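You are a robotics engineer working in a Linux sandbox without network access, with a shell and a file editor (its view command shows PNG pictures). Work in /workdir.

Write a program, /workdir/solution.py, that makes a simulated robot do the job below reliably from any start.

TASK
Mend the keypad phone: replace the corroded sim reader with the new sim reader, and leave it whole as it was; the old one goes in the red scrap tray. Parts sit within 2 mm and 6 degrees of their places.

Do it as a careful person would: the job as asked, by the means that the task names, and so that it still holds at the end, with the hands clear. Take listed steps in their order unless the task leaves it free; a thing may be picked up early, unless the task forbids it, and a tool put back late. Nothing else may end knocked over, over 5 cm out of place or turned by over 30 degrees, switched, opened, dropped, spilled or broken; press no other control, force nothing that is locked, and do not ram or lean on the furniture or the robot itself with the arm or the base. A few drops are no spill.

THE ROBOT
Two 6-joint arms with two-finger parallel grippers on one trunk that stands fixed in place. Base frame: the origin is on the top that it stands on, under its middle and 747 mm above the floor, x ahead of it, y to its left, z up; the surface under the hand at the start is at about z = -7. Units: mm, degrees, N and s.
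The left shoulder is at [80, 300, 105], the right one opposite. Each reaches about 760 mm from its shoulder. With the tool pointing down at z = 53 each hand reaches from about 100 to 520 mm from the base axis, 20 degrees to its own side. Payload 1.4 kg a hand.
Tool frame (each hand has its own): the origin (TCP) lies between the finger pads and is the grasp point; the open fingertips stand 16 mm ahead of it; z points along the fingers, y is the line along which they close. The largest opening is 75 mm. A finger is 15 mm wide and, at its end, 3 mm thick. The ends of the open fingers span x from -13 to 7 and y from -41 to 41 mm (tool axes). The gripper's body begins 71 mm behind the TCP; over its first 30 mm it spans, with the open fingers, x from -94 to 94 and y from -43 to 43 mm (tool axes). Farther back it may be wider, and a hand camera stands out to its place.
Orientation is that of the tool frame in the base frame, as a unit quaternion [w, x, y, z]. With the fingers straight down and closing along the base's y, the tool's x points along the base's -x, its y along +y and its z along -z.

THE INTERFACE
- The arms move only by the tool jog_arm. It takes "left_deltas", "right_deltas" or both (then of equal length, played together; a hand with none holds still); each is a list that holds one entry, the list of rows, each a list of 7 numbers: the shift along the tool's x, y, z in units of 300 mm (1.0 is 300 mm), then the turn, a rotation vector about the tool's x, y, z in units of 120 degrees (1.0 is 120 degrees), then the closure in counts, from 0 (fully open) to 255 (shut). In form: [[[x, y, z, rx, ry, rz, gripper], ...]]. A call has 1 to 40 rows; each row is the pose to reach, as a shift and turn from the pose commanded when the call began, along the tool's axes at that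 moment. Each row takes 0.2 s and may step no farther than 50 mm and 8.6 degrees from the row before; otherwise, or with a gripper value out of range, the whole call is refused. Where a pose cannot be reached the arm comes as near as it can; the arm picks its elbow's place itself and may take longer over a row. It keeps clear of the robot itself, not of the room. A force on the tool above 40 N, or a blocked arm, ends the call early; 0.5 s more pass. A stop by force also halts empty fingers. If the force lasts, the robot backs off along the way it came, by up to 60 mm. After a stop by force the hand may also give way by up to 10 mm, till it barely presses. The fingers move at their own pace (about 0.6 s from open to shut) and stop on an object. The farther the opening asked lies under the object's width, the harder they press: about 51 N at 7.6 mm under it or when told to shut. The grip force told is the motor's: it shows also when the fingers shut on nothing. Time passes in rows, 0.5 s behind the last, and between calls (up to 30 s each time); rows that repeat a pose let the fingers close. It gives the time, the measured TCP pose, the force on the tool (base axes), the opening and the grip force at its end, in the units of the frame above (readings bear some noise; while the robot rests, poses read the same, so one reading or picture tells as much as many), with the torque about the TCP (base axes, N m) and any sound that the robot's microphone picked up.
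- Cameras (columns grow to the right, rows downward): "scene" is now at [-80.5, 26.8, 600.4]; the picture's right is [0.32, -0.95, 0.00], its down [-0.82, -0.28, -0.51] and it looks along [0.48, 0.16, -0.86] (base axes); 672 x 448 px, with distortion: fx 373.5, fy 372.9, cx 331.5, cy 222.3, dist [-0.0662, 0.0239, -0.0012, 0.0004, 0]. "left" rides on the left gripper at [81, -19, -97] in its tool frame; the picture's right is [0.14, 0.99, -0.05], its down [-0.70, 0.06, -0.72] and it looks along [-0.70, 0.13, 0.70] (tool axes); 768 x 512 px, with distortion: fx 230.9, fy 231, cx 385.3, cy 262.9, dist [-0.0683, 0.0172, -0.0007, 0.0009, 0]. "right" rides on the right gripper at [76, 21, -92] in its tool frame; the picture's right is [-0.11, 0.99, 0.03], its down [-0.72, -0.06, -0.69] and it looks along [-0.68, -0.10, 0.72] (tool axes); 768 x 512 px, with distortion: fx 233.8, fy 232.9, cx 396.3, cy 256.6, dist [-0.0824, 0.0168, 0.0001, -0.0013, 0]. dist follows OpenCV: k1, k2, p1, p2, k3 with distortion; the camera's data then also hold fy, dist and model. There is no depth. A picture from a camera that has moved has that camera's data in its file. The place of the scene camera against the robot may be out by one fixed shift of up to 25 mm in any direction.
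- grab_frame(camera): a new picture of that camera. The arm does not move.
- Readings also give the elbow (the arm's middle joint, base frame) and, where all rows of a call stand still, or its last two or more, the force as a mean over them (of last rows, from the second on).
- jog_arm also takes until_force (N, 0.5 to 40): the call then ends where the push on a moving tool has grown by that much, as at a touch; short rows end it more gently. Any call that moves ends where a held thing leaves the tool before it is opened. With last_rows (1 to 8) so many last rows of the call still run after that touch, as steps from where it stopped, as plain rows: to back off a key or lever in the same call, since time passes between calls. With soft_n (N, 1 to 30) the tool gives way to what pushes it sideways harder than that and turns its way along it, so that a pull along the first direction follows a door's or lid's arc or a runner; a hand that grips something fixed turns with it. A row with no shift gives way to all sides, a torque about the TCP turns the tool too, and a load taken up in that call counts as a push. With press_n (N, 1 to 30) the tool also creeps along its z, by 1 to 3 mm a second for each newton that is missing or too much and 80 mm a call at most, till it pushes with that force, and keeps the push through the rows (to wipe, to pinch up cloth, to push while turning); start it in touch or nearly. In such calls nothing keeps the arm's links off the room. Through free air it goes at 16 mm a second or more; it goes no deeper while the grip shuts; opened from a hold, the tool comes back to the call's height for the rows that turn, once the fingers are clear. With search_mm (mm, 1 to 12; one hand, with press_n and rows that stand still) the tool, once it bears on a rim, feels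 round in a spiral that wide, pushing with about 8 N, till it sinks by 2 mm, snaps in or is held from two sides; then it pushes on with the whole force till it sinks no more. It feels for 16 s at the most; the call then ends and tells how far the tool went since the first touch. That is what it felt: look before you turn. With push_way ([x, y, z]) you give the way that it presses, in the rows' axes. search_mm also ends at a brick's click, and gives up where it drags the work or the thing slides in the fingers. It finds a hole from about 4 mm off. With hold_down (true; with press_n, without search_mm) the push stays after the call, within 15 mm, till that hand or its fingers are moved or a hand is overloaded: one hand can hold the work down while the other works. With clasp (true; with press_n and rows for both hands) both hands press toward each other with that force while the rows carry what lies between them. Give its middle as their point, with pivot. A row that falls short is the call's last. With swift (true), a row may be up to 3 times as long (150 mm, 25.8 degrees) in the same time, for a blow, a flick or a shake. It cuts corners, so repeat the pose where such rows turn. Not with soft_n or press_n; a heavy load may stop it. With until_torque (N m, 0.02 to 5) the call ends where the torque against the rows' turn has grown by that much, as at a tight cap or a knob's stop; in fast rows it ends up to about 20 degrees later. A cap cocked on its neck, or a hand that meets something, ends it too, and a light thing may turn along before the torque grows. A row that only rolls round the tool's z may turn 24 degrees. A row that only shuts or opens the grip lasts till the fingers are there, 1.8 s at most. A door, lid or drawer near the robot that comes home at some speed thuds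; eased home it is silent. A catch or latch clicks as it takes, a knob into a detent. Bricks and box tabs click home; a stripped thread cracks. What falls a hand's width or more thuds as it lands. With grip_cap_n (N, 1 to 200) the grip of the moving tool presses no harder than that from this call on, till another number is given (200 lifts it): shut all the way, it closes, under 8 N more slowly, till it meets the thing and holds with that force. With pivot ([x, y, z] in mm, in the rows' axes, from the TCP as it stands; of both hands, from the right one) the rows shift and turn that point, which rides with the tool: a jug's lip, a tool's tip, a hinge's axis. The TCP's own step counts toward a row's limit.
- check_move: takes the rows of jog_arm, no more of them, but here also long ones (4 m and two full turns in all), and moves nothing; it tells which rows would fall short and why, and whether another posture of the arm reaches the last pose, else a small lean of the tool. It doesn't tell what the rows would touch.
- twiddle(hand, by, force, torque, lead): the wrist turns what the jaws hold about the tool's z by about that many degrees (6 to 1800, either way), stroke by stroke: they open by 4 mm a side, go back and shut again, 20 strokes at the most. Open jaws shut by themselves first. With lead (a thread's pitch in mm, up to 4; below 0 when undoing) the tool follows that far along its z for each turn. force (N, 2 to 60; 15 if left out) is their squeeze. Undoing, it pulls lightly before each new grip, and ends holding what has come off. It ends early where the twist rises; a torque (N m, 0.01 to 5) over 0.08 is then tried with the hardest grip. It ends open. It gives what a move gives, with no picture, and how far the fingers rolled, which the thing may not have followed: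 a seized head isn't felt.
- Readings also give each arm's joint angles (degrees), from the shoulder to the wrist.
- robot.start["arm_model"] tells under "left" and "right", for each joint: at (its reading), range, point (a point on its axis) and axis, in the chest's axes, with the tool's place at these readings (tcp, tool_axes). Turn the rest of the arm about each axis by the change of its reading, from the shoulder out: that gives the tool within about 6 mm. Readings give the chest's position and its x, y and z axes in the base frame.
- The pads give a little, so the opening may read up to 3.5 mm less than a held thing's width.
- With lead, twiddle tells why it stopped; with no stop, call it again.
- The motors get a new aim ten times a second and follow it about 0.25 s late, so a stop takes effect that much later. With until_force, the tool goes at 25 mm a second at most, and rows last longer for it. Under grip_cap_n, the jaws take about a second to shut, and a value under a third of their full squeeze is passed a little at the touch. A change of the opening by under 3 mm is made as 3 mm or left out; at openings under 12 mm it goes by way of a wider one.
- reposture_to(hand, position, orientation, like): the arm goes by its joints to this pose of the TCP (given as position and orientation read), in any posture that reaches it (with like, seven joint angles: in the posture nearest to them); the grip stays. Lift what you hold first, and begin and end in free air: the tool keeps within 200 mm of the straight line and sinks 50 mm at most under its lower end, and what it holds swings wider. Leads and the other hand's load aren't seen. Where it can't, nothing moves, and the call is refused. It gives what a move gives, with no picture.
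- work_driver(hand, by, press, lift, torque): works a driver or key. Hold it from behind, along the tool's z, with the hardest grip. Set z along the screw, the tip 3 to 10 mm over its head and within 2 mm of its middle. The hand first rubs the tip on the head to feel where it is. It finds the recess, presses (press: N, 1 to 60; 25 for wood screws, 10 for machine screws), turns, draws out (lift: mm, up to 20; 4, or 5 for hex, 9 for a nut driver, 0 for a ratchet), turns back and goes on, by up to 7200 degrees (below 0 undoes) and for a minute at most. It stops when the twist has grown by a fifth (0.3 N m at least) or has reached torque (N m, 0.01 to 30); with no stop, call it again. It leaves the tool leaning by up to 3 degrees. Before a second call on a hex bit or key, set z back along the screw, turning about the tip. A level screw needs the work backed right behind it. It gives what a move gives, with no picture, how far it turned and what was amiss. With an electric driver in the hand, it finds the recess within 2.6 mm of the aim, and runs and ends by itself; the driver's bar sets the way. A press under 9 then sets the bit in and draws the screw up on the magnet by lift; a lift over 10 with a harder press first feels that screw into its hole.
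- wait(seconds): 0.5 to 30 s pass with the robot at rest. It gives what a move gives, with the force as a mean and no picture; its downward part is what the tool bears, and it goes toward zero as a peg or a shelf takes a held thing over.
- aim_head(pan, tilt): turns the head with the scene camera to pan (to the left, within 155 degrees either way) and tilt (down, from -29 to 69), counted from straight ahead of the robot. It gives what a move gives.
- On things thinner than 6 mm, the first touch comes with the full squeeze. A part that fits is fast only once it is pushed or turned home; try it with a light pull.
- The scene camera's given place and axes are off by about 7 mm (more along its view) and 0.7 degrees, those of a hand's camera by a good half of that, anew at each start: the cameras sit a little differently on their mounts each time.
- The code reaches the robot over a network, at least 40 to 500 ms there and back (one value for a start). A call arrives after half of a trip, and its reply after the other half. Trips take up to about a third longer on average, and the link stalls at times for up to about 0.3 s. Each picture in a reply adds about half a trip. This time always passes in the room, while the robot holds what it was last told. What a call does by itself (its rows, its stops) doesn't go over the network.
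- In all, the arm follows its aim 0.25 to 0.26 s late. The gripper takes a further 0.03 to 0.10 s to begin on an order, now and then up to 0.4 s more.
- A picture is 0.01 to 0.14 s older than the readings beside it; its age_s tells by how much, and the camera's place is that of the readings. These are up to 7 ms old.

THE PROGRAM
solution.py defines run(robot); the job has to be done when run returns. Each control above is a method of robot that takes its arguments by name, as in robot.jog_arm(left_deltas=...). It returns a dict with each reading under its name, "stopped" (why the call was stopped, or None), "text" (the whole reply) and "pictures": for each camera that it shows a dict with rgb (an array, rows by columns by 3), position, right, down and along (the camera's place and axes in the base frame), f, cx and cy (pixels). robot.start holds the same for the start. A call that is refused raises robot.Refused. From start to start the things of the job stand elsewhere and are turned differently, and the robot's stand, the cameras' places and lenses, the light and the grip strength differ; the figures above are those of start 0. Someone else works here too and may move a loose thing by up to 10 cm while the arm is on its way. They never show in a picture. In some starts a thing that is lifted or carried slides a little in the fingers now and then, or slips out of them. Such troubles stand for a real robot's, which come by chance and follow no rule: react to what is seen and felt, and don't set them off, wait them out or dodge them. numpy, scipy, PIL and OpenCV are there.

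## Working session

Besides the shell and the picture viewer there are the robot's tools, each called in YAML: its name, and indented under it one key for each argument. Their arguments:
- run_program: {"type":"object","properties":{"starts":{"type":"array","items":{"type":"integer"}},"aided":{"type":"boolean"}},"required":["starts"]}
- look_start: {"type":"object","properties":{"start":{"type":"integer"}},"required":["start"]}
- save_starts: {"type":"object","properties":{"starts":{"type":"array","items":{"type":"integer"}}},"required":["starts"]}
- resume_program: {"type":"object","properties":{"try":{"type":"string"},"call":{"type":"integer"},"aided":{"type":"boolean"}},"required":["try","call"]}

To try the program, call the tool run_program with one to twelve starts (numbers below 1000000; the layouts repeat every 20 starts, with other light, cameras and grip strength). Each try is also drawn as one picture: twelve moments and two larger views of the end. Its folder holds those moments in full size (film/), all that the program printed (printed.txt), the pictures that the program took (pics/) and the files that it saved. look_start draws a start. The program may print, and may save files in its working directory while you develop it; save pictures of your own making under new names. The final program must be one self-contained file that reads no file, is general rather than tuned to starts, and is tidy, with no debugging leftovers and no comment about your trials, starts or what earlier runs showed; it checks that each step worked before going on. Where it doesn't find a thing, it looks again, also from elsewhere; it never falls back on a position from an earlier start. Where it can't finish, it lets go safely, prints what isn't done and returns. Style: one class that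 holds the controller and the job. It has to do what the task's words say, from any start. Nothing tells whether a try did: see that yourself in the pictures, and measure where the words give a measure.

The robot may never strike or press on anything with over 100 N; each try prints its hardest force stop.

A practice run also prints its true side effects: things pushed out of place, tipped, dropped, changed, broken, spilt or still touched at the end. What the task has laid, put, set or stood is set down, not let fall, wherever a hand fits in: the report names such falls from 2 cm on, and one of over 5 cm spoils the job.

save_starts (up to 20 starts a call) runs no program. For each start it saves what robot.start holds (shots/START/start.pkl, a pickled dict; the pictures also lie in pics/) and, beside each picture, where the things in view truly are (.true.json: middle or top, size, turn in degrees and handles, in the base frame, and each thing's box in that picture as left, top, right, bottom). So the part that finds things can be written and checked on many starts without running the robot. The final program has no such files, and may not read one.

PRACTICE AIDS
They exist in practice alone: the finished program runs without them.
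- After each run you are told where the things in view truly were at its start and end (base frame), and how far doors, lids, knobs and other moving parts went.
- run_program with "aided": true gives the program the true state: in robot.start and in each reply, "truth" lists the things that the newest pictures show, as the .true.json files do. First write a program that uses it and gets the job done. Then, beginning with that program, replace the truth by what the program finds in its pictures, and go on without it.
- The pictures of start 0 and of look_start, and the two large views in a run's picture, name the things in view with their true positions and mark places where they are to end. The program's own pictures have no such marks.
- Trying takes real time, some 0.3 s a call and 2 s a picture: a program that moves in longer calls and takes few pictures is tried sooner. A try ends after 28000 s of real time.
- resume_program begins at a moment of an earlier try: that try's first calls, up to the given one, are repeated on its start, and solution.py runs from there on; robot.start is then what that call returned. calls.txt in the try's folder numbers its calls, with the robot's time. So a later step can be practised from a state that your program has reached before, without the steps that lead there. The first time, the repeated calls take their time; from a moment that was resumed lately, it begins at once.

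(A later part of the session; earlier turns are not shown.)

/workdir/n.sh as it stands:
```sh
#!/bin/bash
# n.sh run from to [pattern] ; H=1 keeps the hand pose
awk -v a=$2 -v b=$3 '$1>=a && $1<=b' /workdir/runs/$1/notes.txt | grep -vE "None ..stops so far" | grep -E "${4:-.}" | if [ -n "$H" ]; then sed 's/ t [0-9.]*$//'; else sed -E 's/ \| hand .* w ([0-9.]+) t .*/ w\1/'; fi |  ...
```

run_program:
  starts: [0,1,3,6,9,13]
  aided: true

```text
start 0: the program ran to its end; ended at 404 s after 293 calls; force stops 0; side effects: none; picture: runs/011_start0/film.png
truly, at the start (base frame, mm): new sim reader middle [251.0, 226.0, 10.0], turned -65.0 degrees; teal back cover middle [303.0, 101.0, 26.0], turned -83.0 degrees; scrap top [335.0, -83.0, -3.0], turned -83.0 degrees; spares rest middle [231.0, 267.0, 0.0], turned -65.0 degrees; red scrap tray middle [335.0, -83.0, 5.0], turned -83.0 degrees; leaflet middle [589.0, 5.0, 136.0], turned -82.0 degrees
truly, at the end (base frame, mm): teal back cover middle [303.0, 101.0, 26.0], turned -83.0 degrees; corroded sim reader middle [327.0, -73.0, -1.0], turned -60.0 degrees; scrap top [335.0, -83.0, -3.0], turned -83.0 degrees; spares rest middle [231.0, 267.0, 0.0], turned -65.0 degrees; red scrap tray middle [335.0, -83.0, 5.0], turned -83.0 degrees; leaflet middle [589.0, 5.0, 136.0], turned -82.0 degrees; power bank lid middle [418.0, -797.0, 10.0], turned -83.0 degrees; lid rest middle [418.0, -797.0, 0.0], turned -83.0 degrees; purple cell middle [288.0, -837.0, 29.0], turned -82.0 degrees
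The phone is mended.

start 1: the program ran to its end; ended at 489 s after 347 calls; force stops 0; side effects: none; picture: runs/011_start1/film.png
truly, at the start (base frame, mm): new sim reader middle [253.0, 248.0, 11.0], turned -115.0 degrees; teal back cover middle [296.0, 79.0, 25.0], turned -101.0 degrees; scrap top [270.0, -122.0, -3.0], turned -100.0 degrees; spares rest middle [273.0, 292.0, 1.0], turned -115.0 degrees; red scrap tray middle [270.0, -122.0, 5.0], turned -100.0 degrees; leaflet middle [527.0, 70.0, 123.0], turned -99.0 degrees
truly, at the end (base frame, mm): teal back cover middle [296.0, 79.0, 25.0], turned -101.0 degrees; corroded sim reader middle [264.0, -110.0, -1.0], turned -90.0 degrees; scrap top [270.0, -122.0, -3.0], turned -100.0 degrees; leaflet middle [527.0, 70.0, 123.0], turned -99.0 degrees; red scrap tray middle [270.0, -122.0, 5.0], turned -100.0 degrees; spares rest middle [273.0, 292.0, 1.0], turned -115.0 degrees; power bank lid middle [123.0, -810.0, 10.0], turned -101.0 degrees; lid rest middle [123.0, -810.0, 0.0], turned -101.0 degrees
The phone is mended.

start 3: the program ran to its end; ended at 457 s after 316 calls; force stops 0; side effects: none; picture: runs/011_start3/film.png
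truly, at the start (base frame, mm): new sim reader middle [320.0, 186.0, 12.0], turned -81.0 degrees; teal back cover middle [242.0, 7.0, 26.0], turned -97.0 degrees; scrap top [230.0, -178.0, -2.0], turned -99.0 degrees; spares rest middle [313.0, 229.0, 2.0], turned -81.0 degrees; leaflet middle [505.0, -76.0, 134.0], turned -96.0 degrees; red scrap tray middle [230.0, -178.0, 7.0], turned -99.0 degrees
truly, at the end (base frame, mm): teal back cover middle [242.0, 7.0, 26.0], turned -97.0 degrees; corroded sim reader middle [230.0, -169.0, 0.0], turned -91.0 degrees; scrap top [230.0, -178.0, -2.0], turned -99.0 degrees; red scrap tray middle [230.0, -178.0, 7.0], turned -99.0 degrees; spares rest middle [313.0, 229.0, 2.0], turned -81.0 degrees; leaflet middle [505.0, -76.0, 134.0], turned -96.0 degrees
The phone is mended.

start 6: the program ran to its end; ended at 519 s after 319 calls; force stops 0; side effects: none; picture: runs/011_start6/film.png
truly, at the start (base frame, mm): teal back cover middle [222.0, 214.0, 25.0], turned -88.0 degrees; scrap top [241.0, 23.0, -3.0], turned -81.0 degrees; leaflet middle [477.0, 215.0, 125.0], turned -90.0 degrees; red scrap tray middle [241.0, 23.0, 5.0], turned -81.0 degrees; spares rest middle [219.0, 439.0, 1.0], turned -100.0 degrees; lid rest middle [260.0, -690.0, 1.0], turned -88.0 degrees
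truly, at the end (base frame, mm): teal back cover middle [222.0, 214.0, 25.0], turned -88.0 degrees; corroded sim reader middle [233.0, 38.0, -1.0], turned -90.0 degrees; scrap top [241.0, 23.0, -3.0], turned -81.0 degrees; red scrap tray middle [241.0, 23.0, 5.0], turned -81.0 degrees; leaflet middle [477.0, 215.0, 125.0], turned -90.0 degrees; spares rest middle [219.0, 439.0, 1.0], turned -100.0 degrees; power bank lid middle [260.0, -690.0, 11.0], turned -88.0 degrees; lid rest middle [260.0, -690.0, 1.0], turned -88.0 degrees; cell stand middle [103.0, -788.0, 2.0], turned -88.0 degrees; silver sleeve middle [265.0, -840.0, 31.0], turned -88.0 degrees
The phone is mended.

start 9: the program ran to its end; ended at 491 s after 325 calls; force stops 0; side effects: kp scrap was pushed out of place; picture: runs/011_start9/film.png
truly, at the start (base frame, mm): new sim reader middle [169.0, 89.0, 14.0], turned -62.0 degrees; teal back cover middle [305.0, -40.0, 29.0], turned -77.0 degrees; scrap top [359.0, -227.0, 1.0], turned -72.0 degrees; red scrap tray middle [359.0, -227.0, 9.0], turned -72.0 degrees; leaflet middle [563.0, 68.0, 129.0], turned -79.0 degrees; spares rest middle [147.0, 130.0, 5.0], turned -62.0 degrees
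truly, at the end (base frame, mm): teal back cover middle [305.0, -40.0, 29.0], turned -77.0 degrees; corroded sim reader middle [330.0, -156.0, 3.0], turned -54.0 degrees; scrap top [328.0, -164.0, 1.0], turned -64.0 degrees; red scrap tray middle [328.0, -164.0, 9.0], turned -64.0 degrees; spares rest middle [147.0, 130.0, 5.0], turned -62.0 degrees; leaflet middle [563.0, 68.0, 129.0], turned -79.0 degrees
The phone is mended.

start 13: the program ran to its end; ended at 567 s after 336 calls; force stops 0; side effects: none; picture: runs/011_start13/film.png
truly, at the start (base frame, mm): new sim reader middle [241.0, 395.0, 14.0], turned -48.0 degrees; teal back cover middle [175.0, 186.0, 31.0], turned -76.0 degrees; scrap top [226.0, 3.0, 0.0], turned -77.0 degrees; spares rest middle [211.0, 428.0, 4.0], turned -48.0 degrees; leaflet middle [439.0, 115.0, 122.0], turned -68.0 degrees; red scrap tray middle [226.0, 3.0, 8.0], turned -77.0 degrees; power bank lid middle [393.0, -692.0, 13.0], turned -76.0 degrees; lid rest middle [393.0, -692.0, 3.0], turned -76.0 degrees
truly, at the end (base frame, mm): teal back cover middle [175.0, 186.0, 31.0], turned -76.0 degrees; corroded sim reader middle [219.0, 15.0, 2.0], turned -90.0 degrees; scrap top [226.0, 3.0, 0.0], turned -77.0 degrees; red scrap tray middle [226.0, 3.0, 8.0], turned -77.0 degrees; spares rest middle [211.0, 428.0, 4.0], turned -48.0 degrees; leaflet middle [487.0, 136.0, 122.0], turned -71.0 degrees; power bank lid middle [393.0, -692.0, 13.0], turned -76.0 degrees; lid rest middle [393.0, -692.0, 3.0], turned -76.0 degrees; purple cell middle [268.0, -745.0, 33.0], turned -68.0 degrees; purple cell middle [218.0, -758.0, 33.0], turned -80.0 degrees; purple cell middle [279.0, -791.0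, 33.0], turned -57.0 degrees; purple cell middle [229.0, -803.0, 33.0], turned -72.0 degrees; cell stand middle [260.0, -821.0, 5.0], turned -76.0 degrees; purple cell middle [290.0, -837.0, 33.0], turned -60.0 degrees
The phone is mended.
```

```bash
cd /workdir && cp -r src dev/src11 && H=1 ./n.sh 011_start9 0 400
```

```text
6 slack [0.40 0.22 0.76 0.63 0.72 0.70] [0.03 0.04 -0.21 -0.07 0.07 0.02] | hand [262.29 295.93 100.24 -1.06 1.43 -0.01] F [3.8, -0.3, 1.7] w 74.90
8 phone? 0.59 0.82 1.00 1.00 [316.25 -40.92 -5.02 0.04 0.14 12.50] | hand [262.29 295.93 100.24 -1.06 1.43 -0.01] F [3.8, -0.3, 1.7] w 74.90
8 phone? 0.50 0.64 0.01 0.97 [587.03 61.55 -5.00 -0.05 -0.02 -22.74] | hand [262.29 295.93 100.24 -1.06 1.43 -0.01] F [3.8, -0.3, 1.7] w 74.90
8 phone? 0.36 0.48 0.87 0.70 [275.21 -50.12 -5.00 0.05 -0.00 12.37] | hand [262.29 295.93 100.24 -1.06 1.43 -0.01] F [3.8, -0.3, 1.7] w 74.90
11 fingers 0.99 [-71.00 -24.08 100.86 90.22 112.55 44.73] | hand [-10.40 0.29 104.87 0.20 -13.91 -0.22] F [0.8, -0.4, 0.1] w 74.90
11 cal 0.92 [-4.11 15.55 -4.57 1.44 1.69 2.13] | hand [-10.40 0.29 104.87 0.20 -13.91 -0.22] F [0.8, -0.4, 0.1] w 74.90
14 fingers 0.97 [-70.98 -24.06 100.94 90.26 112.53 44.73] | hand [-32.65 40.86 71.26 0.69 0.04 -24.75] F [0.8, -0.7, 0.5] w 74.90
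14 cal 0.84 [-1.21 -3.67 0.12 0.43 0.18 -0.07] | hand [-32.65 40.86 71.26 0.69 0.04 -24.75] F [0.8, -0.7, 0.5] w 74.90
17 fingers 1.00 [-70.98 -23.97 100.88 90.20 112.56 44.64] | hand [-32.93 -33.57 72.10 0.07 -0.18 24.89] F [-1.5, 3.8, -1.4] w 74.90
17 cal 0.54 [0.55 6.14 3.66 7.51 -0.60 0.16] | hand [-32.93 -33.57 72.10 0.07 -0.18 24.89] F [-1.5, 3.8, -1.4] w 74.90
20 fingers 1.00 [-71.02 -23.93 100.93 90.22 112.54 44.64] | hand [-23.48 -0.72 68.35 -14.63 -0.12 -0.07] F [3.5, -4.0, 0.6] w 74.90
20 cal 0.91 [-1.67 -0.26 -0.78 -0.01 0.53 -0.13] | hand [-23.48 -0.72 68.35 -14.63 -0.12 -0.07] F [3.5, -4.0, 0.6] w 74.90
23 fingers 1.00 [-71.02 -23.86 101.00 90.25 112.51 44.61] | hand [-3.81 0.70 60.08 -0.05 -0.46 0.05] F [-6.0, 5.7, -2.9] w 74.90
23 cal 0.91 [2.12 1.76 3.50 -0.07 -0.23 0.68] | hand [-3.81 0.70 60.08 -0.05 -0.46 0.05] F [-6.0, 5.7, -2.9] w 74.90
23 kin [0.13 0.71 0.21 0.20 -0.28 -1.52 0.37 0.40 -0.43 -2.47 0.69 -0.36 -2.65] 1.02 | hand [-5.72 -1.07 56.59 0.03 -0.23 -0.63] F [-6.0, 5.7, -2.9] w 74.90
27 phone 0.95 [1.47 0.07 -0.20 -0.18 -0.12 0.14] | hand [2.06 0.34 52.50 -0.25 -0.32 0.15] F [-1.7, 2.5, -0.5] w 65.00
27 see cover 0.88 0.88 0.99 [-0.04 0.01 37.55 0.11 -0.31 -0.11] [-0.04 0.01 -0.03 0.11 -0.31 -0.11] | hand [2.06 0.34 52.50 -0.25 -0.32 0.15] F [-1.7, 2.5, -0.5] w 65.00
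34 phone 0.96 [-2.12 -0.52 -0.05 -0.04 0.02 -0.31] | hand [-1.94 -0.79 31.55 -0.15 -0.22 -0.75] F [-0.1, -1.5, 0.8] w 58.20
38 phone 0.95 [1.46 0.82 0.39 0.07 0.12 0.35] | hand [0.98 0.89 31.77 -0.01 0.37 0.29] F [-2.8, 3.3, -0.5] w 58.20
42 phone 0.95 [-1.15 -1.46 0.06 -0.11 -0.16 -0.30] | hand [-1.06 -1.77 30.99 -0.17 -0.16 -0.42] F [-2.3, 3.1, -0.3] w 58.20
46 phone 0.94 [-0.46 1.14 -0.07 0.18 0.17 -0.02] | hand [-0.70 1.26 30.78 0.53 -0.31 -0.23] F [-0.9, 0.4, -1.1] w 58.20
46 servo [-0.66 1.24 0.23 0.53 -0.32 -0.13] | hand [-0.70 1.26 30.78 0.53 -0.31 -0.23] F [-0.9, 0.4, -1.1] w 58.20
47 grip cover 47.21 7 | hand [-0.85 1.17 30.81 0.50 -0.27 -0.23] F [-3.3, 2.8, 0.1] w 46.30
47 scale 97.35 96.16 | hand [-0.85 1.17 30.81 0.50 -0.27 -0.23] F [-3.3, 2.8, 0.1] w 46.30
48 phone 0.95 [1.19 -0.92 -1.67 -0.26 -0.11 0.07] | hand [0.34 0.25 29.14 0.24 -0.38 -0.16] F [-3.3, 2.8, 0.1] w 46.30
48 hold [-0.32 -0.21 7.95 -0.24 0.38 0.06] | hand [0.34 0.25 29.14 0.24 -0.38 -0.16] F [-3.3, 2.8, 0.1] w 46.30
48 held 0.89 [-0.28 -0.20 7.97 -0.16 0.24 0.09] free [-0.29 -0.19 7.98 -0.22 0.24 0.08] | hand [0.34 0.25 29.14 0.24 -0.38 -0.16] F [-3.3, 2.8, 0.1] w 46.30
53 ! shift/pick/pull None ['heard: pop']
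53 pulled 15 | hand [2.89 -12.07 72.61 -5.88 -2.52 -0.24] F [-0.6, 0.9, -0.7] w 46.30
54 held 0.87 [-0.35 -0.20 7.99 -0.13 0.18 0.03] free [-0.36 -0.20 8.02 -0.16 0.19 0.04] | hand [2.89 -12.07 72.61 -5.88 -2.52 -0.24] F [-0.6, 0.9, -0.7] w 46.30
54 phone 0.98 [0.21 1.39 -0.25 0.34 -0.16 -0.11] | hand [3.10 -10.68 72.36 -5.54 -2.67 -0.36] F [-0.6, 0.9, -0.7] w 46.30
58 held 0.76 [-0.32 -0.19 7.90 0.04 0.19 0.03] free [-0.33 -0.21 7.91 0.05 0.19 0.01] | hand [50.60 119.15 13.99 0.07 -0.66 0.27] F [-3.5, 1.5, -0.7] w 46.30
62 parked [49.11 121.64 11.41 1.53 0.74 0.43] | hand [49.35 122.04 3.51 1.49 0.56 0.40] F [-5.3, 4.4, 4.4] w 46.30
65 see cover 0.87 0.87 0.99 [49.13 122.58 10.14 0.78 -0.18 0.79] [0.02 0.94 -1.26 -0.74 -0.94 0.36] | hand [48.05 124.28 19.60 2.56 1.62 0.55] F [1.6, -2.3, -0.7] w 60.30
69 phone 0.98 [-0.46 -0.68 -0.15 -0.02 0.23 0.12] | hand [-11.67 0.50 50.42 0.04 0.06 0.23] F [-0.9, 2.5, -0.3] w 47.60
69 see battery 0.83 0.83 0.11 [-12.90 0.11 35.00 0.05 -0.58 -0.02] [-0.11 0.11 -0.24 0.05 -0.58 -0.02] | hand [-11.67 0.50 50.42 0.04 0.06 0.23] F [-0.9, 2.5, -0.3] w 47.60
76 phone 0.97 [0.40 0.29 -0.29 0.03 -0.08 -0.03] | hand [-12.52 -0.04 31.08 -0.11 -0.45 -0.04] F [-3.3, 4.0, -1.0] w 42.40
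76 servo [0.38 -0.15 0.07 -0.11 -0.45 -0.02] | hand [-12.52 -0.04 31.08 -0.11 -0.45 -0.04] F [-3.3, 4.0, -1.0] w 42.40
77 grip battery 31.35 4 | hand [-12.53 -0.03 30.99 -0.10 -0.45 -0.04] F [-5.4, 4.1, 0.6] w 30.90
78 phone 0.98 [0.00 0.17 0.11 0.02 -0.01 -0.03] | hand [-12.53 0.14 31.10 -0.08 -0.46 -0.07] F [-5.4, 4.1, 0.6] w 30.90
78 hold [-0.34 -0.04 3.90 0.08 0.46 0.05] | hand [-12.53 0.14 31.10 -0.08 -0.46 -0.07] F [-5.4, 4.1, 0.6] w 30.90
78 held 0.86 [0.01 0.21 3.52 0.26 -0.22 0.34] free [0.34 0.36 3.07 0.58 -0.47 0.48] | hand [-12.53 0.14 31.10 -0.08 -0.46 -0.07] F [-5.4, 4.1, 0.6] w 30.90
85 ! shift/pick/pull None ['heard: pop']
85 pulled 21 | hand [-9.36 -19.42 95.96 -9.59 -3.29 -0.29] F [0.6, 1.7, -1.2] w 30.90
86 held 0.82 [-0.48 -0.05 4.09 0.39 0.29 0.46] free [-0.72 -0.20 4.46 0.84 0.65 0.65] | hand [-9.36 -19.42 95.96 -9.59 -3.29 -0.29] F [0.6, 1.7, -1.2] w 30.90
86 phone 0.92 [1.23 0.46 0.15 -0.02 -0.20 0.16] | hand [-8.13 -18.96 96.11 -9.60 -3.51 -0.15] F [0.6, 1.7, -1.2] w 30.90
90 held 0.90 [-0.56 -0.19 4.16 0.04 0.63 0.15] free [-0.70 -0.26 4.37 0.09 0.79 0.18] | hand [-167.31 48.46 8.55 -0.45 -0.64 -0.49] F [-0.5, 0.7, 0.0] w 30.90
93 parked [-167.49 50.72 3.89 1.07 -0.04 -0.30] | hand [-166.87 50.98 -0.26 1.03 -0.67 -0.46] F [-0.8, 1.4, 3.1] w 30.90
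96 see battery 0.85 0.85 0.07 [-168.58 50.91 4.22 0.49 0.60 -0.21] [-1.09 0.19 0.34 -0.58 0.65 0.10] | hand [-168.00 54.93 13.12 2.05 -0.48 -0.51] F [0.2, 0.9, -1.1] w 45.00
100 phone 0.98 [-0.13 -0.44 0.21 -0.06 0.14 0.03] | hand [-13.08 -1.95 46.81 -0.21 -0.31 0.20] F [-1.4, 1.2, 0.5] w 34.10
100 see old reader 0.97 0.97 0.55 [-13.11 0.01 29.87 0.03 -0.22 -0.01] [-0.13 0.01 -0.03 0.03 -0.22 -0.01] | hand [-13.08 -1.95 46.81 -0.21 -0.31 0.20] F [-1.4, 1.2, 0.5] w 34.10
107 phone 0.96 [0.20 0.25 0.33 -0.04 0.09 0.05] | hand [-12.86 0.75 30.25 0.72 0.25 -0.65] F [-5.9, 7.5, 3.0] w 3.90
107 top old reader 0.37 [0.25 0.74 0.37 0.70 0.47 -0.65] | hand [-12.86 0.75 30.25 0.72 0.25 -0.65] F [-5.9, 7.5, 3.0] w 3.90
116 phone 0.97 [-0.23 -0.31 -0.05 -0.04 0.08 0.10] | hand [-12.47 -1.21 34.66 -0.18 0.03 -0.83] F [-4.5, 3.9, -1.8] w 20.00
118 phone 0.97 [0.10 0.38 -0.20 0.09 -0.04 -0.07] | hand [-12.58 -0.20 34.48 0.21 0.00 -0.09] F [-2.5, 3.1, -0.9] w 20.00
121 phone 0.96 [0.03 -0.65 0.20 -0.17 -0.01 -0.13] | hand [-12.81 -1.05 33.70 0.05 0.14 -0.40] F [-1.8, 1.6, -1.6] w 20.00
121 servo [-0.01 -0.39 -0.17 0.56 0.39 -0.39] | hand [-12.81 -1.05 33.70 0.05 0.14 -0.40] F [-1.8, 1.6, -1.6] w 20.00
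125 phone 0.97 [-0.30 0.30 0.76 -0.01 0.08 -0.01] | hand [-13.28 -0.08 27.91 1.11 0.73 -0.40] F [-5.5, 6.7, 3.8] w 19.80
125 rails [-0.18 -0.09 -1.96 1.08 0.95 -0.40] | hand [-13.28 -0.08 27.91 1.11 0.73 -0.40] F [-5.5, 6.7, 3.8] w 19.80
126 grip old reader 18.27 2.60 | hand [-13.37 -0.02 28.33 1.06 0.72 -0.41] F [1.3, -0.5, 0.8] w 17.70
127 phone 0.97 [0.08 -0.15 -0.39 0.04 0.03 -0.01] | hand [-13.29 -0.17 27.94 1.10 0.75 -0.42] F [1.3, -0.5, 0.8] w 17.70
127 hold [0.15 0.22 1.93 -1.10 -0.75 0.41] | hand [-13.29 -0.17 27.94 1.10 0.75 -0.42] F [1.3, -0.5, 0.8] w 17.70
127 held 0.72 [-0.00 0.00 1.99 0.01 -1.46 -0.06] free [-1.62 0.00 3.65 -0.10 -5.41 0.74] | hand [-13.29 -0.17 27.94 1.10 0.75 -0.42] F [1.3, -0.5, 0.8] w 17.70
129 pulled 6 | hand [-13.19 -1.91 37.08 -0.14 0.35 -0.53] F [0.7, -1.1, -2.2] w 17.70
131 held 0.69 [-0.68 -0.00 2.28 -0.10 -4.43 0.26] free [-1.55 -0.00 3.54 -0.30 -6.95 1.00] | hand [-12.51 -2.63 47.62 -0.17 0.21 -0.53] F [2.5, -3.1, 0.9] w 17.70
131 phone 0.97 [0.16 0.46 -0.66 0.18 -0.08 0.09] | hand [-12.35 -2.17 46.95 0.02 0.13 -0.44] F [2.5, -3.1, 0.9] w 17.70
136 held 0.67 [-0.73 -0.00 2.21 -0.03 -3.84 0.11] free [-1.50 -0.00 3.29 -0.17 -6.08 0.65] | hand [13.06 -185.43 48.34 -23.46 -3.98 15.58] F [0.4, -1.1, 2.0] w 17.70
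136 tray [11.47 -195.63 0.00 0.00 0.00 0.00] [11.48 -192.23 0.00 0.00 0.00 0.00] | hand [13.06 -185.43 48.34 -23.46 -3.98 15.58] F [0.4, -1.1, 2.0] w 17.70
139 scrapped | hand [13.03 -184.74 7.27 -22.17 -3.64 15.63] F [-0.8, 1.0, 4.1] w 17.70
143 recognise old reader [1.00 1.00 0.81 0.00 0.00 0.00] [13.49 -186.73 7.45 -0.39 -0.78 15.40] | hand [15.58 -194.24 41.62 -25.30 -4.07 15.63] F [0.6, -1.5, 0.1] w 32.80
149 recognise new reader [1.00 1.00 1.00 0.42 0.00 0.00] [-100.82 158.93 19.74 1.33 2.18 14.79] | hand [-116.53 159.09 61.29 0.39 -0.14 -0.19] F [-0.2, 1.5, -0.8] w 74.90
153 see new reader 1.00 1.00 0.00 [-100.68 158.32 18.02 0.64 0.70 14.82] [0.14 -0.61 -1.72 -0.50 -1.55 0.02] | hand [-100.41 158.36 32.87 -0.02 -0.29 14.35] F [0.7, 0.6, 0.5] w 33.30
160 top new reader 0.66 [-0.08 -0.62 0.66 -0.42 -0.42 -0.27] | hand [-100.58 157.69 18.68 0.27 0.23 14.55] F [-3.4, 3.8, 3.7] w 4.40
164 servo [-0.09 -0.16 0.24 0.56 0.55 0.02] | hand [-101.13 157.92 16.63 0.63 0.47 14.84] F [0.6, -0.7, 0.2] w 29.40
165 grip new reader 18.27 2.30 | hand [-101.05 157.94 16.63 0.63 0.47 14.86] F [0.6, 0.6, 0.6] w 17.70
166 hold [0.03 0.16 2.06 -0.69 -0.39 -0.04] | hand [-101.05 157.94 16.63 0.63 0.47 14.86] F [0.6, 0.6, 0.6] w 17.70
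166 held 0.99 [0.72 -0.20 2.05 0.29 -0.57 -0.41] free [0.84 -0.16 1.89 0.95 -0.83 -0.48] | hand [-101.05 157.94 16.63 0.63 0.47 14.86] F [0.6, 0.6, 0.6] w 17.70
168 held 0.96 [0.74 -0.19 2.03 0.28 -0.37 -0.32] free [0.87 -0.15 1.83 0.98 -0.46 -0.30] | hand [-101.18 158.84 43.97 1.17 0.65 14.98] F [-0.5, -0.2, -1.8] w 17.70
171 held 0.97 [0.78 -0.18 2.02 0.16 -0.60 -0.21] free [0.99 -0.11 1.75 0.73 -1.01 -0.34] | hand [-12.75 -1.97 37.88 -1.23 -0.34 0.50] F [-1.2, 1.8, -0.4] w 17.70
171 phone 0.96 [0.72 0.35 0.22 -0.12 0.08 0.13] | hand [-12.03 -1.62 38.10 -1.36 -0.25 0.64] F [-1.2, 1.8, -0.4] w 17.70
178 held 0.98 [0.73 -0.20 2.06 0.17 -0.37 -0.27] free [0.79 -0.18 1.99 0.62 -0.60 -0.41] | hand [-13.61 -0.13 32.23 -0.40 0.73 1.66] F [-0.1, 0.6, 0.0] w 17.70
178 phone 0.96 [-0.87 -0.15 0.12 0.11 -0.01 -0.02] | hand [-14.48 -0.29 32.35 -0.29 0.72 1.64] F [-0.1, 0.6, 0.0] w 17.70
182 held 0.91 [0.73 -0.19 2.04 0.13 -0.54 -0.17] free [0.80 -0.16 1.92 0.57 -0.77 -0.26] | hand [-13.56 -0.32 32.16 -0.57 0.49 0.06] F [-2.2, 3.0, -0.9] w 17.70
182 phone 0.96 [0.10 -0.30 0.02 -0.09 -0.06 -0.16] | hand [-13.46 -0.62 32.18 -0.66 0.43 -0.10] F [-2.2, 3.0, -0.9] w 17.70
182 servo [0.03 -0.29 -0.39 -0.14 0.08 -0.27] | hand [-13.46 -0.62 32.18 -0.66 0.43 -0.10] F [-2.2, 3.0, -0.9] w 17.70
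182 entry new reader [0.27 -0.79 4.31 -0.53 -0.12 -0.27] | hand [-13.46 -0.62 32.18 -0.66 0.43 -0.10] F [-2.2, 3.0, -0.9] w 17.70
186 held 0.96 [0.72 -0.18 2.09 0.17 -0.80 -0.29] free [0.74 -0.17 2.07 0.53 -1.03 -0.42] | hand [-13.87 0.49 27.74 0.42 0.94 -0.09] F [-5.6, 6.0, 2.7] w 17.70
186 phone 0.96 [-0.21 0.02 0.57 -0.04 0.08 0.04] | hand [-14.08 0.50 28.32 0.38 1.02 -0.04] F [-5.6, 6.0, 2.7] w 17.70
186 sunk new reader [-0.34 0.31 0.49 0.54 0.22 -0.34] | hand [-14.08 0.50 28.32 0.38 1.02 -0.04] F [-5.6, 6.0, 2.7] w 17.70
187 press 7 | hand [-13.56 0.77 28.18 0.46 0.85 -0.04] F [-3.4, 4.5, 6.7] w 17.70
189 held 0.96 [0.74 -0.18 2.07 0.16 -0.92 -0.35] free [0.84 -0.15 1.94 0.50 -1.23 -0.51] | hand [-13.91 0.65 28.55 0.38 0.94 -0.05] F [-0.6, 0.3, 2.1] w 17.70
189 phone 0.96 [-0.20 -0.18 -0.26 -0.01 0.09 0.01] | hand [-14.11 0.48 28.29 0.38 1.03 -0.04] F [-0.6, 0.3, 2.1] w 17.70
189 pressed new reader False [-0.35 0.28 0.44 0.54 0.12 -0.39] | hand [-14.11 0.48 28.29 0.38 1.03 -0.04] F [-0.6, 0.3, 2.1] w 17.70
195 phone 0.97 [-0.72 -0.67 -0.55 0.03 -0.27 -0.24] | hand [-11.69 -0.60 39.79 0.60 -0.07 -0.48] F [1.1, -1.6, -0.5] w 32.80
195 see new reader 0.89 0.89 0.00 [-13.37 0.25 30.16 0.27 0.28 -0.07] [-0.05 -0.03 -0.18 -0.27 0.16 0.32] | hand [-11.69 -0.60 39.79 0.60 -0.07 -0.48] F [1.1, -1.6, -0.5] w 32.80
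204 press 7 | hand [-12.80 0.47 29.07 0.47 -0.01 -0.21] F [-2.5, 2.2, 6.4] w 4.20
205 press 12 | hand [-12.60 0.67 28.54 0.57 -0.06 -0.21] F [-2.7, 3.2, 10.0] w 4.20
206 press 17 | hand [-13.11 0.82 27.73 0.92 0.25 -0.21] F [-3.6, 3.6, 15.8] w 4.20
207 press 22 | hand [-13.52 1.04 27.20 1.02 0.40 -0.20] F [0.3, -0.7, 20.6] w 4.20
208 press 27 | hand [-14.67 1.99 25.01 1.42 0.82 -0.20] F [-1.3, 2.2, 24.2] w 4.20
209 press 32 | hand [-15.18 3.06 21.44 2.01 1.12 -0.19] F [-1.4, 2.2, 27.7] w 4.20
215 phone 0.97 [2.31 0.71 0.07 -0.06 -0.00 0.44] | hand [-10.67 1.17 38.98 0.66 0.14 0.32] F [-0.2, -1.4, -0.2] w 34.10
215 see new reader 0.93 0.93 0.00 [-13.38 0.32 30.05 0.16 0.32 0.28] [-0.01 0.06 -0.12 -0.10 0.04 0.35] | hand [-10.67 1.17 38.98 0.66 0.14 0.32] F [-0.2, -1.4, -0.2] w 34.10
224 phone 0.96 [-2.52 -0.82 0.36 -0.02 0.13 -0.35] | hand [-15.82 0.55 30.33 0.92 0.49 -0.40] F [-6.0, 6.3, 2.0] w 4.20
224 top new reader 0.27 [-2.44 0.24 0.27 0.77 0.17 -0.68] | hand [-15.82 0.55 30.33 0.92 0.49 -0.40] F [-6.0, 6.3, 2.0] w 4.20
225 fitted new reader False 0.77 [-0.57 0.26 0.41 0.16 0.32 0.28] | hand [-13.22 1.19 30.40 0.82 0.30 -0.05] F [-0.4, -1.1, -1.8] w 4.20
229 see battery 0.87 0.87 0.08 [-166.48 50.39 4.62 0.82 1.10 0.17] [2.10 -0.52 0.40 0.33 0.49 0.39] | hand [-167.14 51.55 18.67 -0.14 -0.05 -0.27] F [-0.9, 3.8, -0.3] w 47.60
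235 top battery 0.10 [1.67 -0.18 0.10 -0.80 -1.12 0.21] | hand [-164.81 50.21 4.69 0.02 -0.02 0.39] F [-1.8, 5.2, 5.3] w 4.40
241 servo [-0.00 0.26 -0.23 0.44 0.44 -0.25] | hand [-166.55 50.62 0.49 0.44 0.44 -0.07] F [-0.8, 1.4, -0.3] w 42.40
242 grip battery 31.35 4 | hand [-166.54 50.62 0.49 0.44 0.43 -0.07] F [-0.8, 1.1, 0.1] w 30.70
243 hold [-0.04 -0.22 4.23 -0.44 -0.43 0.25] | hand [-166.54 50.62 0.49 0.44 0.43 -0.07] F [-0.8, 1.1, 0.1] w 30.70
243 held 0.84 [-1.45 0.01 3.44 -0.56 -0.34 -0.19] free [-1.10 0.19 2.96 -1.10 -0.71 -0.33] | hand [-166.54 50.62 0.49 0.44 0.43 -0.07] F [-0.8, 1.1, 0.1] w 30.70
245 held 0.79 [-1.59 -0.22 3.82 0.05 -0.37 0.51] free [-1.42 -0.15 3.56 0.17 -0.56 0.56] | hand [-166.95 52.47 41.73 1.22 0.50 -0.17] F [0.9, -1.0, -1.1] w 30.70
248 held 0.77 [-1.42 -0.14 3.71 -0.12 -0.55 0.03] free [-1.16 -0.06 3.33 -0.43 -0.86 -0.17] | hand [-11.00 0.57 42.08 -0.39 0.16 -0.26] F [-3.6, 4.5, -1.9] w 30.70
248 phone 0.98 [0.14 0.61 -0.08 0.06 0.03 -0.10] | hand [-10.87 1.18 42.00 -0.33 0.19 -0.36] F [-3.6, 4.5, -1.9] w 30.70
253 held 0.90 [-1.29 -0.04 3.57 0.04 -0.58 0.27] free [-1.05 0.05 3.18 0.09 -0.89 0.29] | hand [-11.23 -0.13 37.46 -0.08 0.66 0.58] F [-0.2, 0.6, 0.2] w 30.70
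253 phone 0.98 [-0.44 -0.23 -0.14 0.04 0.02 0.08] | hand [-11.68 -0.36 37.32 -0.04 0.67 0.65] F [-0.2, 0.6, 0.2] w 30.70
253 servo [-0.37 0.09 -0.34 0.39 0.29 0.92] | hand [-11.68 -0.36 37.32 -0.04 0.67 0.65] F [-0.2, 0.6, 0.2] w 30.70
253 entry battery [-0.14 -0.41 5.66 0.00 0.09 0.92] | hand [-11.68 -0.36 37.32 -0.04 0.67 0.65] F [-0.2, 0.6, 0.2] w 30.70
257 held 0.92 [-1.22 0.02 3.47 0.09 -0.57 0.32] free [-0.89 0.16 2.96 0.16 -0.98 0.35] | hand [-11.47 0.44 31.88 1.08 1.11 0.69] F [-5.8, 6.8, 1.8] w 30.70
257 phone 0.98 [-0.57 -0.30 0.85 -0.13 0.07 -0.03] | hand [-12.04 0.13 32.72 0.95 1.18 0.67] F [-5.8, 6.8, 1.8] w 30.70
257 sunk battery [-0.40 0.08 0.98 1.05 0.61 0.98] | hand [-12.04 0.13 32.72 0.95 1.18 0.67] F [-5.8, 6.8, 1.8] w 30.70
258 press 7 | hand [-11.91 0.58 32.37 1.17 1.18 0.67] F [-5.1, 7.0, 5.8] w 30.70
259 press 12 | hand [-11.49 0.56 31.73 1.36 1.15 0.67] F [-2.2, 2.7, 10.9] w 30.70
260 press 17 | hand [-11.54 0.67 31.10 1.44 1.19 0.67] F [-0.4, 0.0, 17.0] w 30.70
261 ! shift/fit/press None ['heard: snap']
261 press 22 | hand [-11.36 1.11 29.71 1.63 1.28 0.72] F [-1.8, 1.3, 20.3] w 30.90
263 held 0.85 [-1.28 0.05 3.44 -0.26 -1.92 0.61] free [-0.77 0.36 2.62 -0.59 -2.71 0.45] | hand [-11.89 0.51 31.30 1.34 1.40 0.72] F [-0.6, 2.3, 2.6] w 30.90
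263 phone 0.98 [0.17 -0.30 0.27 -0.12 0.17 -0.05] | hand [-11.72 0.21 31.56 1.23 1.57 0.67] F [-0.6, 2.3, 2.6] w 30.90
263 pressed battery True [-0.12 0.17 -0.20 0.99 -0.35 1.26] | hand [-11.72 0.21 31.56 1.23 1.57 0.67] F [-0.6, 2.3, 2.6] w 30.90
269 phone 0.97 [-1.35 -0.50 -1.16 0.23 -0.24 -0.23] | hand [-13.03 -1.06 45.55 0.67 -0.42 0.92] F [4.0, -4.3, 0.9] w 47.80
269 see battery 0.87 0.87 0.11 [-12.67 0.15 34.81 0.57 -0.52 0.98] [0.24 -0.02 -0.23 -0.42 -0.17 -0.28] | hand [-13.03 -1.06 45.55 0.67 -0.42 0.92] F [4.0, -4.3, 0.9] w 47.80
269 fitted battery True 0.74 [0.12 0.15 -0.43 0.57 -0.52 0.98] | hand [-13.03 -1.06 45.55 0.67 -0.42 0.92] F [4.0, -4.3, 0.9] w 47.80
273 see cover 0.75 0.75 0.99 [49.53 120.68 7.83 0.67 -0.77 0.64] [0.40 -1.90 -2.31 -0.10 -0.59 -0.16] | hand [47.95 122.74 24.61 -0.06 -0.35 0.95] F [-0.9, 0.4, 0.2] w 62.90
279 top cover 2.60 [1.05 -0.40 2.60 -0.99 0.48 -0.11] | hand [50.55 120.26 10.44 -0.32 -0.30 0.52] F [-3.1, 2.7, 4.0] w 5.20
284 servo [-0.34 -0.15 -0.09 0.16 0.25 -0.04] | hand [47.58 120.02 3.34 0.16 0.25 0.59] F [-1.8, 0.9, -1.3] w 58.00
285 grip cover 46.64 7 | hand [47.14 119.82 3.27 0.18 0.26 0.51] F [-0.4, 0.3, -0.4] w 46.30
286 hold [0.75 0.37 7.17 -0.18 -0.25 0.12] | hand [47.14 119.82 3.27 0.18 0.26 0.51] F [-0.4, 0.3, -0.4] w 46.30
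286 held 0.90 [3.35 -0.07 6.78 0.17 -0.66 0.31] free [3.35 -0.08 6.74 0.38 -0.69 0.32] | hand [47.14 119.82 3.27 0.18 0.26 0.51] F [-0.4, 0.3, -0.4] w 46.30
288 held 0.83 [3.21 -0.18 7.28 0.11 -0.42 0.31] free [3.18 -0.21 7.36 0.27 -0.41 0.33] | hand [46.56 119.99 48.46 0.65 0.69 0.52] F [1.6, -0.7, -0.3] w 46.30
291 held 0.92 [3.21 -0.16 7.21 0.19 -0.46 0.27] free [3.20 -0.17 7.23 0.28 -0.46 0.27] | hand [-1.70 -0.59 51.04 -0.92 -0.36 -0.60] F [-4.9, 4.1, -1.9] w 46.30
291 phone 0.97 [0.15 0.51 0.47 -0.02 0.06 0.06] | hand [-1.55 -0.08 51.51 -0.95 -0.30 -0.55] F [-4.9, 4.1, -1.9] w 46.30
298 held 0.90 [3.23 -0.20 7.24 0.24 -0.41 0.27] free [3.22 -0.21 7.27 0.35 -0.42 0.27] | hand [-3.44 0.68 43.02 -0.48 0.41 -0.32] F [-2.9, 2.7, -2.1] w 46.30
298 phone 0.96 [0.10 -0.10 0.01 -0.16 0.07 -0.08] | hand [-3.34 0.59 43.03 -0.64 0.48 -0.41] F [-2.9, 2.7, -2.1] w 46.30
298 servo [-0.27 0.84 -0.36 -0.03 0.27 -0.14] | hand [-3.34 0.59 43.03 -0.64 0.48 -0.41] F [-2.9, 2.7, -2.1] w 46.30
306 held 0.88 [3.25 -0.10 6.87 0.05 -0.49 0.21] free [3.27 -0.10 6.84 0.12 -0.52 0.22] | hand [-3.49 -0.10 35.97 0.23 0.75 -0.13] F [0.0, 0.6, -0.1] w 46.30
306 phone 0.96 [0.26 0.22 -0.46 0.12 -0.09 0.21] | hand [-3.23 0.12 35.52 0.35 0.66 0.08] F [0.0, 0.6, -0.1] w 46.30
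309 held 0.90 [3.24 -0.18 7.18 0.20 -0.48 0.25] free [3.24 -0.19 7.18 0.30 -0.48 0.25] | hand [-2.95 -0.65 36.76 -0.04 0.56 -0.40] F [-2.0, 3.4, -0.3] w 46.30
309 phone 0.96 [-0.16 0.14 0.48 -0.10 0.07 -0.18] | hand [-3.11 -0.51 37.25 -0.14 0.62 -0.58] F [-2.0, 3.4, -0.3] w 46.30
309 servo [-0.04 -0.21 1.28 0.44 0.35 -0.33] | hand [-3.11 -0.51 37.25 -0.14 0.62 -0.58] F [-2.0, 3.4, -0.3] w 46.30
309 entry cover [0.20 -0.71 7.27 0.06 0.15 -0.33] | hand [-3.11 -0.51 37.25 -0.14 0.62 -0.58] F [-2.0, 3.4, -0.3] w 46.30
313 held 0.92 [3.29 -0.17 7.11 0.07 -0.47 0.23] free [3.30 -0.19 7.09 0.16 -0.47 0.24] | hand [-3.44 0.47 31.31 0.86 1.11 -0.57] F [-3.8, 3.3, 3.2] w 46.30
313 phone 0.96 [-0.09 -0.19 0.08 -0.01 -0.02 0.00] | hand [-3.53 0.29 31.39 0.85 1.09 -0.57] F [-3.8, 3.3, 3.2] w 46.30
313 sunk cover [-0.11 -0.03 1.32 0.91 0.62 -0.34] | hand [-3.53 0.29 31.39 0.85 1.09 -0.57] F [-3.8, 3.3, 3.2] w 46.30
314 press 7 | hand [-3.05 0.60 30.61 1.26 1.11 -0.57] F [-5.3, 4.8, 4.6] w 46.30
315 press 12 | hand [-2.81 0.91 29.73 1.41 1.06 -0.57] F [-4.7, 4.1, 9.2] w 46.30
316 ! shift/fit/press None ['heard: snap']
316 press 17 | hand [-3.34 1.16 27.76 1.61 1.32 -0.66] F [-0.1, 1.1, 16.7] w 46.30
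318 held 0.64 [5.47 -0.03 6.76 -0.34 -0.80 0.46] free [4.36 -0.05 7.06 -0.93 -1.45 0.29] | hand [-4.05 0.58 29.04 1.41 1.53 -0.66] F [-4.1, 4.8, 0.4] w 46.30
318 phone 0.70 [0.69 -0.25 0.41 -0.18 0.11 0.15] | hand [-3.36 0.33 29.45 1.23 1.63 -0.52] F [-4.1, 4.8, 0.4] w 46.30
318 pressed cover True [2.30 0.11 -1.07 0.89 0.83 -0.06] | hand [-3.36 0.33 29.45 1.23 1.63 -0.52] F [-4.1, 4.8, 0.4] w 46.30
324 phone 0.69 [1.15 0.94 -0.99 0.24 -0.16 0.21] | hand [4.13 0.80 44.90 0.74 -0.30 0.20] F [3.6, -3.8, 0.7] w 63.20
324 see cover 0.79 0.79 0.99 [1.32 -0.08 36.18 1.02 0.23 -0.33] [-0.98 -0.19 0.14 0.12 -0.60 -0.27] | hand [4.13 0.80 44.90 0.74 -0.30 0.20] F [3.6, -3.8, 0.7] w 63.20
324 fitted cover True 2.13 [1.32 -0.08 -0.94 1.02 0.23 -0.33] | hand [4.13 0.80 44.90 0.74 -0.30 0.20] F [3.6, -3.8, 0.7] w 63.20
```

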